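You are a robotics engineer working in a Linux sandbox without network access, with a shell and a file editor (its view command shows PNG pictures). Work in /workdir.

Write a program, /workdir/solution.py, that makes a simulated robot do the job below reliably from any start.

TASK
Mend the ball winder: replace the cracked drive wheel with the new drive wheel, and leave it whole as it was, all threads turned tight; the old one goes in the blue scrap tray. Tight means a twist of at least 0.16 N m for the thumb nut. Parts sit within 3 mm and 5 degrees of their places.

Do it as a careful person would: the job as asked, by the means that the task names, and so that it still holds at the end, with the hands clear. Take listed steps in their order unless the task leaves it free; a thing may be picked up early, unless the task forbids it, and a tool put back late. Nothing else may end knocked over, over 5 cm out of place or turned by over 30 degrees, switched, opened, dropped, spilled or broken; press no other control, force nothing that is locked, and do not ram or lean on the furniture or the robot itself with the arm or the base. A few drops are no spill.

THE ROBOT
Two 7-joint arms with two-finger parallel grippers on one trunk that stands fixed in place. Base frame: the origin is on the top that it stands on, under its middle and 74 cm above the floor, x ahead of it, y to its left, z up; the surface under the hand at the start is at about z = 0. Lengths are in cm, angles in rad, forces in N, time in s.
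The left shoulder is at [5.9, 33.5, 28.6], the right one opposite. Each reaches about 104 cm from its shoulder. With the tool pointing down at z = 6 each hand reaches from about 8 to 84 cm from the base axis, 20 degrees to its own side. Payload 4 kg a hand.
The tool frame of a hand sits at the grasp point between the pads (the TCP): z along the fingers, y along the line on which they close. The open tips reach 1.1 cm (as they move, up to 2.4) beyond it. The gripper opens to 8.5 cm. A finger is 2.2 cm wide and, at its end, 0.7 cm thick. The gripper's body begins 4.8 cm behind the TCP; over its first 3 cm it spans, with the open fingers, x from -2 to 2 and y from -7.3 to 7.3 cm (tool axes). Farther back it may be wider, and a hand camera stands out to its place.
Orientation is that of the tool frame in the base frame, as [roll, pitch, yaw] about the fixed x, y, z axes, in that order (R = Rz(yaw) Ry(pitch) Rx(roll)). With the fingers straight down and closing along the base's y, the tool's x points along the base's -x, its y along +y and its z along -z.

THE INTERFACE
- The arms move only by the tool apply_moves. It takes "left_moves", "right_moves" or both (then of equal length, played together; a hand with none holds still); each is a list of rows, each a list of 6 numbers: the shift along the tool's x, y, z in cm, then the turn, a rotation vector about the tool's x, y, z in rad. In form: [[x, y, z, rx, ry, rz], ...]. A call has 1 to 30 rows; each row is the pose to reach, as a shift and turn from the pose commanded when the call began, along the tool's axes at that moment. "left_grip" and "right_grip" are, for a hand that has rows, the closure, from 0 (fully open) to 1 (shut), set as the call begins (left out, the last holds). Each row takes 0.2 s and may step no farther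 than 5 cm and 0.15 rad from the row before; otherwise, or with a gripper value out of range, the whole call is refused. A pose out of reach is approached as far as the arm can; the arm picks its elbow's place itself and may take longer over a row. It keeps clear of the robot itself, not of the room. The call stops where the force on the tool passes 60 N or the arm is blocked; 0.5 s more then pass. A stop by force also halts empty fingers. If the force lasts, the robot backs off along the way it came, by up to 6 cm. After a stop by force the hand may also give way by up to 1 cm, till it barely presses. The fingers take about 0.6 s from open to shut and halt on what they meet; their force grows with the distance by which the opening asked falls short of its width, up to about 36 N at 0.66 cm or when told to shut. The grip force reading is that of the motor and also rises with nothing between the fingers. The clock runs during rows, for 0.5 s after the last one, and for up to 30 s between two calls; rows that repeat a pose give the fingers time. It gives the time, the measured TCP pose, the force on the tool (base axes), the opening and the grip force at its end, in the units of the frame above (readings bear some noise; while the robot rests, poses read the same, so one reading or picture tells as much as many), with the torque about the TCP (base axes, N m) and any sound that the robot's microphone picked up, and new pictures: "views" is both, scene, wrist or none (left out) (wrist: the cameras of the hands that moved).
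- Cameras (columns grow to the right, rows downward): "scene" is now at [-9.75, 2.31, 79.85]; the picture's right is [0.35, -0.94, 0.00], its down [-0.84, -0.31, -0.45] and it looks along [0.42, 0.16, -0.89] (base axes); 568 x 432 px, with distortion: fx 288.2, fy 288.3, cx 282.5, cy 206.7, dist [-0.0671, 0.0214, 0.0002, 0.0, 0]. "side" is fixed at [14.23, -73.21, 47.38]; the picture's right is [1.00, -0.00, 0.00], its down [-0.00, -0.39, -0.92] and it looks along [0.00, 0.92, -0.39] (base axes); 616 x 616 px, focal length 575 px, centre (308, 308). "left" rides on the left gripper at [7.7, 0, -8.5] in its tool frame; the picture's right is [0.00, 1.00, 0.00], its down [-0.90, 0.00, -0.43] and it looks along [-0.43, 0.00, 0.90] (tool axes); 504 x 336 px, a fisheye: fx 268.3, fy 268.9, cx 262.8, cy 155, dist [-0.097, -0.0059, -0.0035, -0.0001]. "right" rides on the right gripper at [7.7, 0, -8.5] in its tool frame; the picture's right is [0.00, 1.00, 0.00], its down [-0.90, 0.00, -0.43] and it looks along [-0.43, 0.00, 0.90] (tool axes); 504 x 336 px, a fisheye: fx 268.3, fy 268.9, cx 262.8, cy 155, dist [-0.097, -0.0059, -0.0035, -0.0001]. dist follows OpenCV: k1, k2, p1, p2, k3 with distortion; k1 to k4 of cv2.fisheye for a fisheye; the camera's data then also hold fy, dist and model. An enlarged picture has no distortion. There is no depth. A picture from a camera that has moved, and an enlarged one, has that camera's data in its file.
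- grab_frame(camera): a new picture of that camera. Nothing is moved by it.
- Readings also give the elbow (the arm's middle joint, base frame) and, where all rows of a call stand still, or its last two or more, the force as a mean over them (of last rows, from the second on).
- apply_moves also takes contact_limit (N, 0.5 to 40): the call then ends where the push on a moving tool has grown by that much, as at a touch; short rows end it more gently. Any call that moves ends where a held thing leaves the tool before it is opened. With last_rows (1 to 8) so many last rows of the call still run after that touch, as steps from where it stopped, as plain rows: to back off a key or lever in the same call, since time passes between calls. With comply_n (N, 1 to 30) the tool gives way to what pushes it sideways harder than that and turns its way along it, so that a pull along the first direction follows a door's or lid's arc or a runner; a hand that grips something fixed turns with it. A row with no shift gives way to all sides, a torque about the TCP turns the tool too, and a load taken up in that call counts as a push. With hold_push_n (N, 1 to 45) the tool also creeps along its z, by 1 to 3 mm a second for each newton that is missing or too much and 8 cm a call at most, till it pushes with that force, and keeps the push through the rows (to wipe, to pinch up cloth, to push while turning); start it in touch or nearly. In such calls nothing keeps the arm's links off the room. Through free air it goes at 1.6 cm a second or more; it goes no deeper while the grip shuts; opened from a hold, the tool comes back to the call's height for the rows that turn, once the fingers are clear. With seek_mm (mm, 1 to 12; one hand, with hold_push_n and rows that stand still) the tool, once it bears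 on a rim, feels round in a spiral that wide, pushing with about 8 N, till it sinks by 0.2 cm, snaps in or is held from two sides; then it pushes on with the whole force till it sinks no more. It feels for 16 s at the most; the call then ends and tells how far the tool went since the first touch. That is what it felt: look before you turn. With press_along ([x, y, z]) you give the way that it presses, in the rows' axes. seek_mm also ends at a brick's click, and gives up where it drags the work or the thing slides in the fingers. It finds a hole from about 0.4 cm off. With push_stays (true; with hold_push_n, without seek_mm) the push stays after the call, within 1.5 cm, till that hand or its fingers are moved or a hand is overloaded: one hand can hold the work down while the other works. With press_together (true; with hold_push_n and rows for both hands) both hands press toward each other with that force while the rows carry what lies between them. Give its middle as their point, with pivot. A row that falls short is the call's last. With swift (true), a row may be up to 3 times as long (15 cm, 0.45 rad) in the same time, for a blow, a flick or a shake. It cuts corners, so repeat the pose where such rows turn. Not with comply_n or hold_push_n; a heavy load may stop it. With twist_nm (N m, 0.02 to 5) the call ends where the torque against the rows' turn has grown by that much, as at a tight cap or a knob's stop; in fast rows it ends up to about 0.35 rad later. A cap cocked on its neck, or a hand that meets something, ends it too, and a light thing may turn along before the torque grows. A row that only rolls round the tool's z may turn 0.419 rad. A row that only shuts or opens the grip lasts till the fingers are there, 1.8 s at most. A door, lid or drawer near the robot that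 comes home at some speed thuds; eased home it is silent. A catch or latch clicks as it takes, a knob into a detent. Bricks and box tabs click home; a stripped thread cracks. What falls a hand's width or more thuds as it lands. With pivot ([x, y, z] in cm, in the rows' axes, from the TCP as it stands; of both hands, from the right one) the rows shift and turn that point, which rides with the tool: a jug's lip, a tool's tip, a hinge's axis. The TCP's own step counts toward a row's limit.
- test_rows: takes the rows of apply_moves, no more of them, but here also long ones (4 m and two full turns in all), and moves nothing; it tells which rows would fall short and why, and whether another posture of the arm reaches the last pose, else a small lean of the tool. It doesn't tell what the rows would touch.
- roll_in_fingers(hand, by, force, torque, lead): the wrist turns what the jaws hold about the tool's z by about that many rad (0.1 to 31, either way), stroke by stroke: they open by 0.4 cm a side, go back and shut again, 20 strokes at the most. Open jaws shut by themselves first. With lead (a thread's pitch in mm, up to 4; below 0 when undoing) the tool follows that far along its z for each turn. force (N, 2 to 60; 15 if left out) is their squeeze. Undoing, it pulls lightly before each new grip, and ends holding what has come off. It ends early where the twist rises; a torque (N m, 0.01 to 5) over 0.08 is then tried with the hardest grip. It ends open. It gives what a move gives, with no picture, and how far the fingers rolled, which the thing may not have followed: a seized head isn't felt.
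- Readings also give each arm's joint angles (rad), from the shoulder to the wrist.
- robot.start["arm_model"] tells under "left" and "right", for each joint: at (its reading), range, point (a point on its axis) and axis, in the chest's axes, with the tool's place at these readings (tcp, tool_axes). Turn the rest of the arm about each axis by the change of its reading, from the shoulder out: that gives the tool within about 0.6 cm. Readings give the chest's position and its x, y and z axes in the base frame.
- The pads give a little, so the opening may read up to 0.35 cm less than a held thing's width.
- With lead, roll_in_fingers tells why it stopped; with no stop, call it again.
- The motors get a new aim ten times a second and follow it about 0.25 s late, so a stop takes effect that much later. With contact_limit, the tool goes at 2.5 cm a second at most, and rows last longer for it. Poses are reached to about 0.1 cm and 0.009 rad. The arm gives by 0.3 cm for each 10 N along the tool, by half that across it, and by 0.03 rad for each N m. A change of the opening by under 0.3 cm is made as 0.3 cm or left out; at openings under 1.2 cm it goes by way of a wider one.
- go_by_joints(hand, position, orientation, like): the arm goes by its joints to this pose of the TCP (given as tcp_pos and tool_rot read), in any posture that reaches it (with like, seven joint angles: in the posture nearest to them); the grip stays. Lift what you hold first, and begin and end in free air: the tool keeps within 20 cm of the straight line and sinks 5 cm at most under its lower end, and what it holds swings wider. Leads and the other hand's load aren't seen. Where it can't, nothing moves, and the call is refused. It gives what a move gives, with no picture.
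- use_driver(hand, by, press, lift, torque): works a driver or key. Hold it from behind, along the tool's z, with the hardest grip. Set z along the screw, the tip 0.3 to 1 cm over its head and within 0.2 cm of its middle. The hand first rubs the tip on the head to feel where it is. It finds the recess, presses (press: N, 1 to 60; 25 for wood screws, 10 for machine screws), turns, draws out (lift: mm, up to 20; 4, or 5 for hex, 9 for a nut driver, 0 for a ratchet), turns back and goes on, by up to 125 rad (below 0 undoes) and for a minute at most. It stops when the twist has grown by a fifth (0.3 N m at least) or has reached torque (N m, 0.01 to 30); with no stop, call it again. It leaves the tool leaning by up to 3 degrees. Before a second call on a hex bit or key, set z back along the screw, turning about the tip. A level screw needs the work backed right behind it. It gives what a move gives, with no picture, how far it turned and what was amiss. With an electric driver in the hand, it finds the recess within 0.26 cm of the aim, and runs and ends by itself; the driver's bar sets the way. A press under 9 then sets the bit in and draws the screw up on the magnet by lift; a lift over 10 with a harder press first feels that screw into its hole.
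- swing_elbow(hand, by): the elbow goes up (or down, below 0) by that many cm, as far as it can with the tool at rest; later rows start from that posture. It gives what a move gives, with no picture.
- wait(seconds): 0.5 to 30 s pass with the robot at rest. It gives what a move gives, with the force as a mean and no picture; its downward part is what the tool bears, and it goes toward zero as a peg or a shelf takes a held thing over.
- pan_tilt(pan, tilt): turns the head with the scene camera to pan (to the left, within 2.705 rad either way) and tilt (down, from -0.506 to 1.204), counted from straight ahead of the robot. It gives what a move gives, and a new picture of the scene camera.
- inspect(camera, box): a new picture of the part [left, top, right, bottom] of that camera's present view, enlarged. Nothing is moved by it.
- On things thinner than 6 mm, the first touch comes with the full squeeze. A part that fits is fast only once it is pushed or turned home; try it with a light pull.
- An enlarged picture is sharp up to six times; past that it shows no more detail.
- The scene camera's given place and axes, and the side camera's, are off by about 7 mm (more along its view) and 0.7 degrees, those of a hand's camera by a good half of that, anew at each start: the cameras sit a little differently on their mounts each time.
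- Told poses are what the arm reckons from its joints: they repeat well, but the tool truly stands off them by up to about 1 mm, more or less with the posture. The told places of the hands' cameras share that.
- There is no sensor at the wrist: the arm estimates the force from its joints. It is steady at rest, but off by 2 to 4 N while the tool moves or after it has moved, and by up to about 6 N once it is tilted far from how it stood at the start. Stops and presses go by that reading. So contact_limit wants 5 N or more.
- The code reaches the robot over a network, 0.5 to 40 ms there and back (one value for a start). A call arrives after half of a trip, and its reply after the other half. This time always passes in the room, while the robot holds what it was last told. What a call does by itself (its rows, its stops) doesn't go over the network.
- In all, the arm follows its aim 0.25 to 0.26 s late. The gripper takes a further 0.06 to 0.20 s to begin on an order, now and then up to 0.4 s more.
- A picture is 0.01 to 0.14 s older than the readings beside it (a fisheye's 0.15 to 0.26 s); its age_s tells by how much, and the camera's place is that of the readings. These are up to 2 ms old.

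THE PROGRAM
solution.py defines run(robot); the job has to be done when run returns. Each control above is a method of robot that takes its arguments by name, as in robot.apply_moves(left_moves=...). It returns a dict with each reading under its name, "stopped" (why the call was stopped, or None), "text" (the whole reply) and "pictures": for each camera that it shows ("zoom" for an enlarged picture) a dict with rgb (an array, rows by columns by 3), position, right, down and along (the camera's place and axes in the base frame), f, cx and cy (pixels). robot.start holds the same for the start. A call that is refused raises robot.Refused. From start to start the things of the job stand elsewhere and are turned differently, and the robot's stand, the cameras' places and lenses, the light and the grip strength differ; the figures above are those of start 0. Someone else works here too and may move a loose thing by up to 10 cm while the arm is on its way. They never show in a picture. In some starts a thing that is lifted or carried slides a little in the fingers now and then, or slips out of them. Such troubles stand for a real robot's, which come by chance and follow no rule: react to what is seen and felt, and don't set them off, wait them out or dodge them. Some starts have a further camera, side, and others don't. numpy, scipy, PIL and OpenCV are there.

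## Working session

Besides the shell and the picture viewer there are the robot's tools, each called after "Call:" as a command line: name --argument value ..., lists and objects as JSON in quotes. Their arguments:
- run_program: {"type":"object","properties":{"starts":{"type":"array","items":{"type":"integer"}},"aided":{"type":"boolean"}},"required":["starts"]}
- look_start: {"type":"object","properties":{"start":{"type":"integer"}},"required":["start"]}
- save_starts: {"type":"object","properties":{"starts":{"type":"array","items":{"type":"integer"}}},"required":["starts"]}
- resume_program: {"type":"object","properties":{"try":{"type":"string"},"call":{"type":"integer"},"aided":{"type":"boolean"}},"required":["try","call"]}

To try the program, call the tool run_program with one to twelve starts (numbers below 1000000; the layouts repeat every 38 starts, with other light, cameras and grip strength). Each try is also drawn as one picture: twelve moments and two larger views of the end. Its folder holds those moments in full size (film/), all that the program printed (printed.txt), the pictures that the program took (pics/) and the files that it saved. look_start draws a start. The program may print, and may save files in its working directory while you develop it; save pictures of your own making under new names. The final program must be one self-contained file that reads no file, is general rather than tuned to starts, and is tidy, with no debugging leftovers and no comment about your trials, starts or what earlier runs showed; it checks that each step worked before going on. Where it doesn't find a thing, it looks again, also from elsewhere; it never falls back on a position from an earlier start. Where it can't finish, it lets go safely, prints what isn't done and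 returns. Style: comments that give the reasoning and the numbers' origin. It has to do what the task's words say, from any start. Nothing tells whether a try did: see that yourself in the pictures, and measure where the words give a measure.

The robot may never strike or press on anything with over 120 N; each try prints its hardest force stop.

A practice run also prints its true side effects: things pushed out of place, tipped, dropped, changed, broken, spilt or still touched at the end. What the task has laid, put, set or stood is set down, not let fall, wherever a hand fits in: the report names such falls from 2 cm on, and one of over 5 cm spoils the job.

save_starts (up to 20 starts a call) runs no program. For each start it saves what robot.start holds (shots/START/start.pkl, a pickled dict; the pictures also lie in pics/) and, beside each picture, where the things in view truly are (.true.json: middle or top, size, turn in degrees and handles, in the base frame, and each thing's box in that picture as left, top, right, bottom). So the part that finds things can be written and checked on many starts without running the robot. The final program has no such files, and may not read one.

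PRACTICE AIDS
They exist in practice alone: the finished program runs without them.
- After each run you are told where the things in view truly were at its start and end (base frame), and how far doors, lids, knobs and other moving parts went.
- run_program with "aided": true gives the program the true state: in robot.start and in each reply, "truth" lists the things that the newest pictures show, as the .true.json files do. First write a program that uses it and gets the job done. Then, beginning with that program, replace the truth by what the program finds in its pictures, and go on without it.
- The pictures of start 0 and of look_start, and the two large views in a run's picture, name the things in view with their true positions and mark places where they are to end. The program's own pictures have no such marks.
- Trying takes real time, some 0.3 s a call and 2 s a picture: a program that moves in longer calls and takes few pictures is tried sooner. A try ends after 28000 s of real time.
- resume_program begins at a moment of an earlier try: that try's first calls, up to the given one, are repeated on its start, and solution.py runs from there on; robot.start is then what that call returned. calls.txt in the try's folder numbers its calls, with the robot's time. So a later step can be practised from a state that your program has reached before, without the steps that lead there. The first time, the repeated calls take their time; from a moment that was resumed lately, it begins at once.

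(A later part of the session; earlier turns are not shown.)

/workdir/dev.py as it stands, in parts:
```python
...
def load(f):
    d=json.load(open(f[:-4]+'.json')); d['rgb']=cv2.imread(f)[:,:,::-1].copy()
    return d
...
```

```bash
cd /workdir; cat src/e_scene.py src/f_job.py src/z_run.py; cat dbg.py off.py mont.py
```

```text
# -------------------------------------------------------------------------------------------------
# The bench: where everything is, as last seen
# -------------------------------------------------------------------------------------------------

CLEAR_FIT = 0.5  # the share of a shape's edge points that have to lie on edges for it to count as seen


class Bench:
    def __init__(self):
        self.room = Room()
        self.places = {}  # the poses of the winder, the tray and each part that lies loose
        self.stack = {}   # the pose on the winder of each part that sits on the axle

    def place_of(self, shape):
        return self.places[WINDER] @ self.stack[shape] if shape in self.stack else self.places[shape]

    def remove(self, part):
        self.places.pop(part, None)
        self.stack.pop(part, None)

    def things(self, but=()):
        return [(shape, self.place_of(shape)) for shape in (*self.places, *self.stack) if shape not in but]

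    def space(self, but=()):
        uprights = [(UPRIGHTS, self.places[WINDER])] if WINDER in self.places else []
        return self.room.space(self.things(but) + uprights)

    def space_at(self, part, on_axle):
        """The space in which a part is taken or let go: what it rests on is no obstacle."""
        return self.space(but=[part, TRAY, *([WINDER, *self.stack] if on_axle else [])])

    def group(self, shape):
        return [(shape, np.eye(4)), *(self.stack.items() if shape is WINDER else ())]

    def candidates(self, picture, shape, near, radius, count):
        marks = list(shape.marks)
        if shape is WINDER and OLD_WHEEL in self.stack:  # tells the winder's ends apart
            marks.append(("yellow", ring(3.3, OLD_WHEEL.seat + 1.4, 40)))
        if shape is WINDER and radius < 20:
            yaws = yaw_of(near) + np.arange(-0.5, 0.51, 0.1)
        else:
            yaws = yaw_of(near) + np.arange(0, {WINDER: 2 * np.pi, CRANK: 2 * np.pi, TRAY: np.pi / 2}.get(shape, 0.1), 0.13)
        return picture.spot(marks, near, radius, yaws, count)

    def match(self, picture, shape, near, radius, height_spread=0.03):
        """The best fit of an upright shape within `radius` of `near`, and its share."""
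        others = self.things(but=[shape, *(self.stack if shape is WINDER else ())])
        starts = [near] + [pose for score, pose in self.candidates(picture, shape, near, radius, 2) if score > 0.35]
        fits = [fit([(picture, self.group(shape))], start, [1, 1, height_spread, 0, 0, 0.15], 0.8, others)
                for start in starts]
        pose, share = max(fits, key=lambda result: result[1])
        return upright(*pose[:2, 3], near[2, 3], yaw_of(pose)), share

    def hub_turned(self, picture, pose, trials):
        """A wheel's pose with its square hub turned as the picture shows it. The hub has the
        wheel's own colour, so its edges are faint and several turns are tried."""
        fits = [fit([(picture, [(HUB, np.eye(4))])], pose @ upright(yaw=turn), [0.02, 0.02, 0, 0, 0, 0.1], 0.12,
                    [(WINDER, self.places[WINDER])]) for turn in trials]
        return max(fits, key=lambda result: result[1])[0]

    def look(self, camera, shape, near=None, radius=3.0):
        """Takes a close-up of the place where a thing should be, and notes where it really is.
        Gives the picture, or None if the thing isn't in it."""
        near = self.places[shape] if near is None else near
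        by_hand = isinstance(camera, Hand)
        middle, size = {WINDER: ((-2, 0, 3), 9) if by_hand else ((-6, 0, 2), 12),
                        TRAY: ((0, 0, 1), 8), CRANK: ((2.5, 0, 1.5), 4.5)}.get(shape) or ((0, 0, 1), shape.radius)
        picture = camera.close_up(moved(near, middle), size + radius)
        if picture is None:
            return None
        # A hand's camera is calibrated; the head's may be a centimetre or two off along its view.
        pose, share = self.match(picture, shape, near, radius, 0.03 if by_hand else 1.5)
        if share < CLEAR_FIT:
            return None
        if by_hand and shape in (OLD_WHEEL, NEW_WHEEL):
            pose = self.hub_turned(picture, pose, np.arange(-4, 5) * np.pi / 18)
        self.places[shape] = pose
        return picture

    def parking(self, part, hands):
        """A few free places on the mat, near the axle, that each of these hands reaches upright."""
        cells = self.room.cells
        spare = self.space().distance[0] - max(part.radius + 2, 6)  # 6 cm leave room for open fingers
        cost = np.linalg.norm(cells - self.places[WINDER][:2, 3], axis=2) - np.minimum(spare, 3)
        cost[spare < 0] = np.inf
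        for hand in hands:
            out = np.linalg.norm(cells - hand.shoulder[:2], axis=2)
            cost[(out < 29) | (out > 65)] = np.inf
        places = []
        while len(places) < 4 and np.isfinite(cost.min()):
            cell = cells[np.unravel_index(cost.argmin(), cost.shape)]
            places.append(upright(*cell))
            cost[np.linalg.norm(cells - cell, axis=2) < 6] = np.inf
        return places


# -------------------------------------------------------------------------------------------------
# The job
# -------------------------------------------------------------------------------------------------

OVER_AXLE = 10.4  # for the foot of a carried part: clear of the axle and of the crank's handle at 9.0
OPENING = 2.0     # how much wider than a part the fingers open
STROKE = 4.4      # rad: one turn of the wrist at the nut, well within its stops
TIGHT = 0.16      # N m, as the task asks


def turns_of(pose, period):
    """All the poses in which a part looks as it does in this one; 24 of them if it is round."""
    return np.array([pose @ upright(yaw=turn) for turn in np.arange(0, 2 * np.pi - 0.01, period or np.pi / 12)])


def grip_on(part, heading, lean):
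    """The tool's pose in a part's frame. The pads' middle lies over the bore, with the lowest
    corner of their 2.2 cm wide tips at the part's holding height."""
    pad = tool_pose((0, 0, part.hold + 0.65 * np.cos(lean) + 1.1 * abs(np.sin(lean))), heading, lean)
    return pad @ pose_of((0, 0, 0.65 - fingertip(part.width)))


class Job:
    def __init__(self, robot):
        self.link = Link(robot)
        self.head = Camera(self.link, "scene")
        self.hands = [Hand(self.link, "left"), Hand(self.link, "right")]
        self.bench = Bench()

    # Getting about

    def travel(self, hand, goal, gap=None):
        balls = hand.balls(max(hand.gap, gap or 0), hand.load, hand.hold)
        poses = hand.route(hand.pose, goal, hand.winding(), self.bench.space(), balls, 3.0 if hand.load else 4.5)
        if poses is None or not hand.can_follow(poses):
            raise Trouble(f"the {hand.name} hand has no free way")
        hand.follow(poses, gap)
        hand.rest()

    def stand_by(self, hand):
        """Takes a hand out of the way: high up and outward, but over the mat, so short of any wall."""
        if not hand.waiting:
            aside = np.clip(self.bench.room.mat_ends(hand.outward) - 15 - abs(hand.shoulder[1]), 0, 26)
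            bearing = hand.outward * np.arcsin(aside / 32)
            self.travel(hand, tool_pose(hand.shoulder + (32 * np.cos(bearing), 32 * np.sin(bearing), 9), bearing))
            hand.waiting = True

    def other(self, hand):
        return self.hands[hand is self.hands[0]]

    # Finding things

    def viewpoints(self):
        """Cameras to search with: first as they stand, then from other places."""
        yield from sorted([self.head, *self.hands], key=lambda camera: getattr(camera, "waiting", False))
        for hand in self.hands:
            if not hand.load:
                self.stand_by(hand)
        for pan in (0.6, -0.6, 0.0):
            self.link("pan_tilt", pan=pan, tilt=1.15)
            yield self.head
        for hand in self.hands:
            if not hand.load and not self.other(hand).load:
                for x, y in ((38, 33), (36, 12), (26, 0)):
                    heading = np.arctan2(hand.outward * y - hand.shoulder[1], x - hand.shoulder[0])
                    self.travel(hand, tool_pose((x, hand.outward * y, 33), heading))
                    yield hand
                self.stand_by(hand)

    def search(self, shape, near=np.eye(4), radius=75):
        """Looks for a thing in whole pictures, and checks each likely place in a close-up: wool and
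        the leaflet's drawings can look alike from afar."""
        self.bench.places.pop(shape, None)
        for camera in self.viewpoints():
            picture = camera.overview()
            for score, pose in self.bench.candidates(picture, shape, near, radius, 3):
                if score > 0.55 and self.bench.look(camera, shape, pose, 2.0):
                    self.bench.room.explain(shape, self.bench.places[shape])
                    return
        raise Impasse(f"I can't find the {shape.name}")

    def survey(self):
        for camera in (self.head, *self.hands):
            self.bench.room.carve(camera.picture(camera.lens))
        for hand in sorted(self.hands, key=lambda hand: -hand.outward * hand.pose[1, 3]):  # the outer one first
            self.stand_by(hand)
            if not (hand.calibrate() or hand.calibrate()):
                raise Impasse(f"the {hand.name} camera doesn't show its fingers")
            hand.waiting = True
        for camera in (self.head, *self.hands):
            self.bench.room.carve(camera.overview())
        self.bench.stack = {part: upright(z=part.seat) for part in (OLD_WHEEL, CRANK, COLLAR, NUT)}
        for shape in (WINDER, TRAY, NEW_WHEEL):
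            self.search(shape)


def run(robot):
    Job(robot).survey()


# ======== development only: record / replay ========
import pickle, time, os, json, traceback, sys
def _strip(r):
    r=dict(r); r['pictures']={k:dict(v,rgb=cv2.imencode('.png',np.ascontiguousarray(v['rgb']),[cv2.IMWRITE_PNG_COMPRESSION,1])[1]) for k,v in (r.get('pictures') or {}).items()}
    return r
class EndOfLog(Exception): pass
class Tape:
    def __init__(s,robot,folder=None,upto=0):
        s.robot=robot; s.log=[]; s.n=0; s.upto=upto; s.folder=folder; s.t0=time.time(); s.real={}
        s.Refused=robot.Refused if robot else type('Refused',(Exception,),{})
        if folder:
            s.old=pickle.load(open(folder+'/tape.pkl','rb')); s.start=s.dress(0)
        else: s.start=robot.start
        s.log.append(s.old[0] if folder else ('start',{},_strip(s.start),None))
        s.truth={}; s.note(s.start)
    def note(s,r):
        for t in r.get('truth') or []: s.truth[t['name']]=t
    def dress(s,i):
        r=dict(s.old[i][2]); r['pictures']={k:dict(v,rgb=cv2.imdecode(v['rgb'],1)) for k,v in r['pictures'].items()}
        return r
    def __getattr__(s,name):
        def call(**k):
            s.n+=1
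            if s.n<=s.upto:
                if s.n>=len(s.old): raise EndOfLog('end')
                if s.old[s.n][0]!=name: raise EndOfLog(f'call {s.n}: {name} instead of {s.old[s.n][0]}')
                r=s.dress(s.n); s.log.append(s.old[s.n]); s.note(r); return r
            if s.robot is None: raise EndOfLog('end')
            if s.n>1500 or time.time()-s.t0>3000: raise EndOfLog('budget')
            t=time.time(); r=getattr(s.robot,name)(**k); e=s.real.setdefault(name,[0,0.]); e[0]+=1; e[1]+=time.time()-t
            s.log.append((name,k,_strip(r),None)); s.note(r)
            if r.get('stopped'): print(f'   [{s.n}] {name} stopped: {r["stopped"][:110]}')
            if name=='test_rows' and 'short' in r['text']: print(f'   [{s.n}]',r['text'][:300])
            return r
        return call
TAPE=None
def P(p): return '(%.2f %.2f %.2f | %.1f tilt %.1f)'%(*p[:3,3],np.degrees(wrap(yaw_of(p))),np.degrees(tilt_of(p))) if p is not None else 'None'
def say(*a): print(f'[{TAPE.n}]',*a)
def trace(cls,name,show):
    if not hasattr(cls,name): return
    f=getattr(cls,name)
    def g(self,*a,**k):
        r=f(self,*a,**k); t=show(self,r,*a,**k)
        if t: say(name,t)
        return r
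    setattr(cls,name,g)
TRUE={'ball winder':'ball winder base','scrap tray':'blue scrap tray','new wheel':'drive wheel','cracked wheel':'cracked drive wheel'}
def true_of(shape):
    t=TAPE.truth.get(TRUE.get(shape.name,shape.name))
    if not t: return ''
    c=np.array(t.get('centre',t.get('top')),float); y=np.radians(t['yaw']); o={'ball winder':5.8,'crank':-2.65}.get(shape.name,0)
    return ' true (%.2f %.2f %.1f | %.0f %s)'%(c[0]+o*np.cos(y),c[1]+o*np.sin(y),c[2],t['yaw'],t.get('tilt',''))
trace(Bench,'match',lambda s,r,pic,shape,near,*a,**k: f'{shape.name} {P(r[0])} share {r[1]:.2f} moved {apart(r[0],near):.2f}'+true_of(shape))
trace(Bench,'hub_turned',lambda s,r,*a: P(r))
trace(Hand,'calibrate',lambda s,r: f'{s.name} {r} {s.mount[:3,3].round(3)} {turn_of(s.mount).round(4)}')
_run=run
def run(robot):
    global TAPE
    TAPE=Tape(robot,*RESUME)
    try: (MAIN or _run)(TAPE)
    except EndOfLog as e: print('ended:',e)
    except Exception: traceback.print_exc(file=sys.stdout)
    finally:
        if robot is not None: pickle.dump(TAPE.log,open('tape.pkl','wb'))
        print('calls',TAPE.n,'sim',[r[2]['time'] for r in TAPE.log if 'time' in r[2]][-1],'real',round(time.time()-TAPE.t0),{k:(a,round(b)) for k,(a,b) in TAPE.real.items()})
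RESUME=(); MAIN=None
# offline helpers
import glob
exec(''.join(open(f).read() for f in sorted(glob.glob('src/[a-z]_*.py'))))
import pickle,json,sys
from mont import mont
def tape(run): return pickle.load(open(f'runs/{run}/tape.pkl','rb'))
def data(run,T,i,k=None):
    r=T[i][2]; d=r['pictures'][k or list(r['pictures'])[0]]; return dict(d,rgb=cv2.imdecode(d['rgb'],1))
def reading(T,i):
    while 'left_tcp_pos' not in T[i][2]: i-=1
    return T[i][2]
def tool(T,i,h):
    r=reading(T,i); return pose_of(r[h+'_tcp_pos'],Rotation.from_euler('xyz',r[h+'_tool_rot']).as_rotvec())
def draw(pic,things,k=1.0,others=()):
    im=cv2.resize(pic.data['rgb'][:,:,::-1].copy(),None,fx=k,fy=k,interpolation=cv2.INTER_CUBIC)
    for s,p in things:
        Pn=moved(p,s.edges[:,:3]); v=pic.sees(Pn,[*things,*others])
        for u in (pic.project(Pn[v])+0.5)*k-0.5: cv2.circle(im,(int(u[0]*16),int(u[1]*16)),18,(255,0,255),-1,cv2.LINE_AA,4)
    return im
import sys,cv2,numpy as np
def mont(files,cols,out,scale=1.0,labels=None):
    ims=[cv2.imread(f) if isinstance(f,str) else f for f in files]
    h=max(i.shape[0] for i in ims); w=max(i.shape[1] for i in ims)
    rows=(len(ims)+cols-1)//cols
    M=np.zeros((rows*h,cols*w,3),np.uint8)
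    for k,i in enumerate(ims):
        i=i.copy()
        if labels: cv2.putText(i,str(labels[k]),(4,16),0,0.55,(0,255,255),2)
        M[k//cols*h:k//cols*h+i.shape[0],k%cols*w:k%cols*w+i.shape[1]]=i
    if scale!=1: M=cv2.resize(M,None,fx=scale,fy=scale,interpolation=cv2.INTER_AREA if scale<1 else cv2.INTER_CUBIC)
    cv2.imwrite(out,M)
if __name__=='__main__':
    mont(sys.argv[4:],int(sys.argv[1]),sys.argv[3],float(sys.argv[2]),[f.split('/')[-1][:-4] for f in sys.argv[4:]])
```

```bash
cd /workdir; cat tab.py dev.py x_collect.py; ls runs; python3 tab.py | head -60; nproc
```

```text
import json,glob,pickle,sys,os
for s in sorted(int(x) for x in os.listdir('shots')):
    T={}
    for f in glob.glob(f'shots/{s}/pics/*.true.json'):
        for t in json.load(open(f))['things']:
            if 'wool' in t['name']: T.setdefault('wool',set()).add(tuple(t['centre'][:2]))
            else: T[t['name']]=t
    d=pickle.load(open(f'shots/{s}/start.pkl','rb'))
    print(s,list(d['pictures']),d['left_tcp_pos'],d['right_tcp_pos'],d['head pan, tilt'],d['chest position'])
    for k,t in T.items():
        if k=='wool': print('    wool',sorted(t))
        else: print('   ',k,t.get('centre',t.get('top')),t['size'],t['yaw'])
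import json,cv2,numpy as np,glob
def load(f):
    d=json.load(open(f[:-4]+'.json')); d['rgb']=cv2.imread(f)[:,:,::-1].copy()
    return d
def draw(pic,things,k=1.5,others=()):
    im=cv2.resize(pic.rgb[:,:,::-1].copy(),None,fx=k,fy=k,interpolation=cv2.INTER_CUBIC)
    for i,(s,p) in enumerate(things):
        v=pic.visible(s,p,[t for j,t in enumerate(things) if j!=i]+list(others))
        P=s.points[v]@p[:3,:3].T+p[:3,3]
        for u in (pic.project(P)+0.5)*k-0.5: cv2.circle(im,(int(u[0]*16),int(u[1]*16)),20,(255,0,255),-1,cv2.LINE_AA,4)
    return im
def MAIN(robot):
    j=Job(robot); print('exists',os.path.exists('/workdir/runs'),os.getcwd())
    try: j.survey()
    except Impasse as e: print('IMPASSE',e)
    t=robot.truth; W=upright(*t['thumb nut']['centre'][:2],0,np.radians(t['ball winder base']['yaw'])); j.bench.places[WINDER]=W
    h=max(j.hands,key=lambda h:h.slack(tool_pose((*W[:2,3],10),0)))
    for tw,z in ((-1.57,15),(0,15),(1.57,15),(1.57,22)):
        b=h.bearing(tool_pose((*W[:2,3],z),0))[0]
        j.travel(h,tool_pose((*W[:2,3],z),b+tw),4.9); j.bench.look(h,WINDER)
        say('told mount',(inverse(h.pose)@camera_pose(robot.log[-1][2]['pictures']['zoom']))[:3,3].round(3))
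002_start1
003_start0
004_start0
005_start0
006_start0
007_start0
008_start0
009_start0
010_start0
011_start0
012_start0
012_start5
013_start0
013_start10
013_start12
013_start16
013_start5
013_start7
0 ['scene', 'right', 'left', 'side'] [49.0, 55.52, 28.69] [37.49, -2.86, 37.01] [0.354, 1.101] [0.01, 0.0, 28.58]
    ball winder base [21.0, 12.3, 6.9] [22.5, 10.4, 13.8] -40.0
    drive wheel [14.3, -16.3, 1.4] [9.0, 9.0, 2.8] 150.0
    crank [27.4, 6.8, 6.6] [8.5, 3.2, 4.8] -40.0
    collar [25.4, 8.5, 6.1] [2.6, 2.6, 0.9] -40.0
    thumb nut [25.4, 8.5, 7.2] [3.0, 3.0, 1.4] -40.0
    cracked drive wheel [25.4, 8.5, 4.2] [9.0, 9.0, 2.8] -40.0
    blue scrap tray [20.2, 35.0, 0.4] [12.6, 12.6] -90.0
    wool [(28.5, 58.0), (46.5, 43.0), (55.5, 60.0)]
    leaflet [52.1, 5.0, 13.3] [42.0, 19.3, 26.5] -84.0
1 ['scene', 'right', 'left', 'side'] [42.54, 17.34, 33.86] [42.11, -18.52, 36.37] [0.251, 1.201] [-0.01, 0.0, 28.57]
    ball winder base [19.4, 1.9, 6.9] [22.5, 10.4, 13.8] -138.0
    drive wheel [19.9, -18.4, 1.4] [9.0, 9.0, 2.8] -115.0
    crank [13.2, -3.7, 6.6] [8.5, 3.2, 4.8] -138.0
    collar [15.1, -1.9, 6.1] [2.6, 2.6, 0.9] -138.0
    thumb nut [15.1, -1.9, 7.2] [3.0, 3.0, 1.4] -138.0
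    cracked drive wheel [15.1, -1.9, 4.2] [9.0, 9.0, 2.8] -138.0
    blue scrap tray [20.2, 25.0, 0.4] [12.6, 12.6] -90.0
    leaflet [49.7, -6.6, 13.3] [42.0, 19.3, 26.5] -72.0
    wool [(46.5, -43.0), (46.5, 33.0)]
    scrap tray [20.2, 25.0, 1.0] [13.5, 13.5, 2.0] -90.0
2 ['scene', 'right', 'left', 'side'] [54.26, -2.24, 28.02] [40.34, -51.63, 35.66] [-0.408, 1.054] [-0.01, -0.01, 28.57]
    ball winder base [23.9, -20.8, 6.9] [22.5, 10.4, 13.8] -170.0
    drive wheel [22.7, -35.8, 1.4] [9.0, 9.0, 2.8] 71.0
    crank [15.6, -22.3, 6.6] [8.5, 3.2, 4.8] -170.0
    collar [18.2, -21.8, 6.1] [2.6, 2.6, 0.9] -170.0
    thumb nut [18.2, -21.8, 7.2] [3.0, 3.0, 1.4] -170.0
    cracked drive wheel [18.2, -21.8, 4.2] [9.0, 9.0, 2.8] -170.0
    blue scrap tray [20.2, 5.0, 0.4] [12.6, 12.6] -90.0
    leaflet [50.2, -20.7, 13.3] [42.0, 19.3, 26.5] -97.0
    wool [(28.5, -78.0), (46.5, -63.0), (46.5, 13.0), (55.5, 30.0)]
    scrap tray [20.2, 5.0, 1.0] [13.5, 13.5, 2.0] -90.0
3 ['scene', 'right', 'left', 'side'] [44.75, 30.89, 32.89] [37.47, -3.58, 35.84] [0.33, 1.131] [-0.01, -0.02, 28.59]
    ball winder base [28.2, 9.6, 6.9] [22.5, 10.4, 13.8] -99.0
    drive wheel [21.2, -20.4, 1.4] [9.0, 9.0, 2.8] 133.0
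    crank [26.8, 1.3, 6.6] [8.5, 3.2, 4.8] -99.0
    collar [27.3, 3.9, 6.1] [2.6, 2.6, 0.9] -99.0
    thumb nut [27.3, 3.9, 7.2] [3.0, 3.0, 1.4] -99.0
    cracked drive wheel [27.3, 3.9, 4.2] [9.0, 9.0, 2.8] -99.0
    blue scrap tray [25.2, 40.0, 0.4] [12.6, 12.6] -90.0
    leaflet [54.3, 17.0, 13.3] [42.0, 19.3, 26.5] -90.0
    wool [(51.5, -28.0), (51.5, 48.0)]
    scrap tray [25.2, 40.0, 1.0] [13.5, 13.5, 2.0] -90.0
4 ['scene', 'right', 'left', 'side'] [41.81, 19.17, 27.09] [47.13, -27.18, 27.23] [0.031, 1.14] [-0.0, 0.01, 28.58]
    ball winder base [26.8, -0.3, 6.9] [22.5, 10.4, 13.8] -141.0
    drive wheel [19.8, -26.9, 1.4] [9.0, 9.0, 2.8] -101.0
    crank [20.2, -5.5, 6.6] [8.5, 3.2, 4.8] -141.0
    collar [22.3, -3.9, 6.1] [2.6, 2.6, 0.9] -141.0
    thumb nut [22.3, -3.9, 7.2] [3.0, 3.0, 1.4] -141.0
    cracked drive wheel [22.3, -3.9, 4.2] [9.0, 9.0, 2.8] -141.0
    blue scrap tray [25.2, 30.0, 0.4] [12.6, 12.6] -90.0
    wool [(33.5, -53.0), (33.5, 53.0), (51.5, -38.0), (51.5, 38.0), (60.5, -55.0)]
    leaflet [59.7, -7.1, 13.3] [42.0, 19.3, 26.5] -90.0
    scrap tray [25.2, 30.0, 1.0] [13.5, 13.5, 2.0] -90.0
5 ['scene', 'right', 'left', 'side'] [49.24, 51.34, 32.41] [37.18, 5.68, 34.78] [0.061, 1.236] [-0.01, -0.01, 28.57]
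    ball winder base [12.5, 4.7, 6.9] [22.5, 10.4, 13.8] 83.0
    drive wheel [22.7, 33.5, 1.4] [9.0, 9.0, 2.8] -6.0
    crank [13.5, 13.0, 6.6] [8.5, 3.2, 4.8] 83.0
    collar [13.2, 10.4, 6.1] [2.6, 2.6, 0.9] 83.0
    thumb nut [13.2, 10.4, 7.2] [3.0, 3.0, 1.4] 83.0
2
```

View /workdir/start0/pics/000_scene.png

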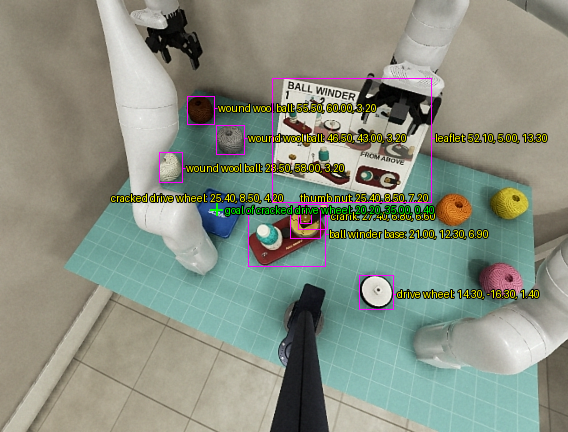

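View /workdir/start0/pics/000_side.png

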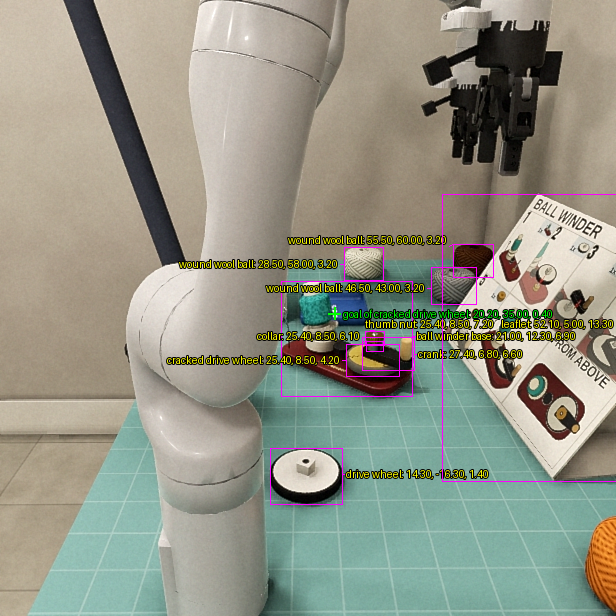

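```bash
cd /workdir; cat > lay.py <<'E'
import json,glob,pickle,sys,os,numpy as np
def layout(s):
    T={}
    for f in glob.glob(f'shots/{s}/pics/*.true.json'):
        for t in json.load(open(f))['things']:
            if 'wool' in t['name']: T.setdefault('wool',set()).add(tuple(t['centre'][:2]))
            else: T[t['name']]=t
    return T
if __name__=='__main__':
  for s in range(20):
    T=layout(s); c=lambda n:(T[n].get('centre',T[n].get('top'))[:2] if n in T else None)
    d=lambda p:'L%.0f R%.0f'%(np.hypot(p[0]-6,p[1]-33),np.hypot(p[0]-6,p[1]+33)) if p else ''
    print(s,'axle',c('thumb nut'),T['ball winder base']['yaw'],d(c('thumb nut')),'| new',c('drive wheel'),d(c('drive wheel')),'| tray',c('blue scrap tray'),d(c('blue scrap tray')),'| leaf',c('leaflet'))
E
python3 lay.py; ls runs/008_start0 runs/013_start0; head -c 1500 runs/013_start0/calls.txt
```

```text
0 axle [25.4, 8.5] -40.0 L31 R46 | new [14.3, -16.3] L50 R19 | tray [20.2, 35.0] L14 R69 | leaf [52.1, 5.0]
1 axle [15.1, -1.9] -138.0 L36 R32 | new [19.9, -18.4] L53 R20 | tray [20.2, 25.0] L16 R60 | leaf [49.7, -6.6]
2 axle [18.2, -21.8] -170.0 L56 R17 | new [22.7, -35.8] L71 R17 | tray [20.2, 5.0] L31 R41 | leaf [50.2, -20.7]
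3 axle [27.3, 3.9] -99.0 L36 R43 | new [21.2, -20.4] L56 R20 | tray [25.2, 40.0] L20 R75 | leaf [54.3, 17.0]
4 axle [22.3, -3.9] -141.0 L40 R33 | new [19.8, -26.9] L61 R15 | tray [25.2, 30.0] L19 R66 | leaf [59.7, -7.1]
5 axle [13.2, 10.4] 83.0 L24 R44 | new [22.7, 33.5] L17 R69 | tray [4.8, -20.0] L53 R13 | leaf None
6 axle [12.8, -11.6] -92.0 L45 R22 | new [26.7, -46.4] L82 R25 | tray [25.2, 15.0] L26 R52 | leaf [58.6, -12.9]
7 axle [26.8, -26.2] -80.0 L63 R22 | new [0.6, -20.8] L54 R13 | tray [20.2, 5.0] L31 R41 | leaf [54.4, -22.3]
8 axle [20.2, -12.8] -62.0 L48 R25 | new [35.9, -26.1] L66 R31 | tray [25.2, 30.0] L19 R66 | leaf [51.5, 4.3]
9 axle [25.7, 8.2] -97.0 L32 R46 | new [19.5, -15.5] L50 R22 | tray [25.2, 40.0] L20 R75 | leaf [51.8, 4.9]
10 axle [30.4, -21.0] -43.0 L59 R27 | new [18.9, -40.6] L75 R15 | tray [20.2, 15.0] L23 R50 | leaf [51.0, -15.1]
11 axle [21.4, -4.1] -118.0 L40 R33 | new [28.1, -18.9] L56 R26 | tray [25.2, 40.0] L20 R75 | leaf [52.7, 5.5]
12 axle [35.6, -28.6] -57.0 L68 R30 | new [23.8, -51.4] L86 R26 | tray [25.2, 15.0] L26 R52 | leaf [60.6, -19.4]
13 axle [30.3, -17.4] -44.0 L56 R29 | new [30.5, -37.7] L75 R25 | tray [25.2, 10.0] L30 R47 | leaf [55.4, -19.6]
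14 axle [15.7, 6.5] 82.0 L28 R41 | new [23.2, 22.8] L20 R58 | tray [4.8, -20.0] L53 R13 | leaf None
15 axle [15.6, -4.1] -121.0 L38 R30 | new [32.0, -28.6] L67 R26 | tray [25.2, 25.0] L21 R61 | leaf [55.2, 1.8]
16 axle [31.4, 21.7] -74.0 L28 R60 | new [8.2, 11.7] L21 R45 | tray [25.2, 50.0] L26 R85 | leaf [56.6, 20.0]
17 axle [27.4, 7.6] -15.0 L33 R46 | new [17.3, -10.2] L45 R25 | tray [25.2, 40.0] L20 R75 | leaf [58.7, 15.9]
18 axle [19.9, -22.4] -90.0 L57 R17 | new [30.9, -42.5] L80 R27 | tray [25.2, 15.0] L26 R52 | leaf [56.6, -16.7]
19 axle [14.9, -0.6] -149.0 L35 R34 | new [8.7, -19.7] L53 R14 | tray [25.2, 30.0] L19 R66 | leaf [54.6, -2.6]
runs/008_start0:
calls.txt
film
film.png
pics
printed.txt
solution.py

runs/013_start0:
calls.txt
film
film.png
pics
printed.txt
solution.py
tape.pkl
1 0.3 s test_rows
2 4.7 s apply_moves
3 5.7 s wait
4 6.8 s apply_moves
5 6.8 s inspect
6 7.9 s apply_moves
7 8.0 s inspect
8 8.2 s test_rows
9 11.3 s apply_moves
10 14.4 s apply_moves
11 15.4 s wait
12 16.6 s apply_moves
13 16.6 s inspect
14 17.7 s apply_moves
15 17.7 s inspect
16 17.9 s grab_frame
17 18.0 s grab_frame
18 18.0 s grab_frame
19 18.1 s grab_frame
20 20.3 s inspect
21 20.4 s grab_frame
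22 20.7 s inspect
23 20.8 s inspect
24 20.9 s grab_frame
25 21.0 s inspect
26 21.2 s test_rows
27 25.1 s apply_moves
28 26.1 s wait
29 26.1 s inspect
30 26.3 s test_rows
31 29.2 s apply_moves
32 30.3 s wait
33 30.3 s inspect
34 30.6 s test_rows
35 33.5 s apply_moves
36 34.5 s wait
37 34.5 s inspect
38 34.8 s test_rows
39 35.7 s apply_moves
40 36.7 s wait
41 36.7 s inspect
```

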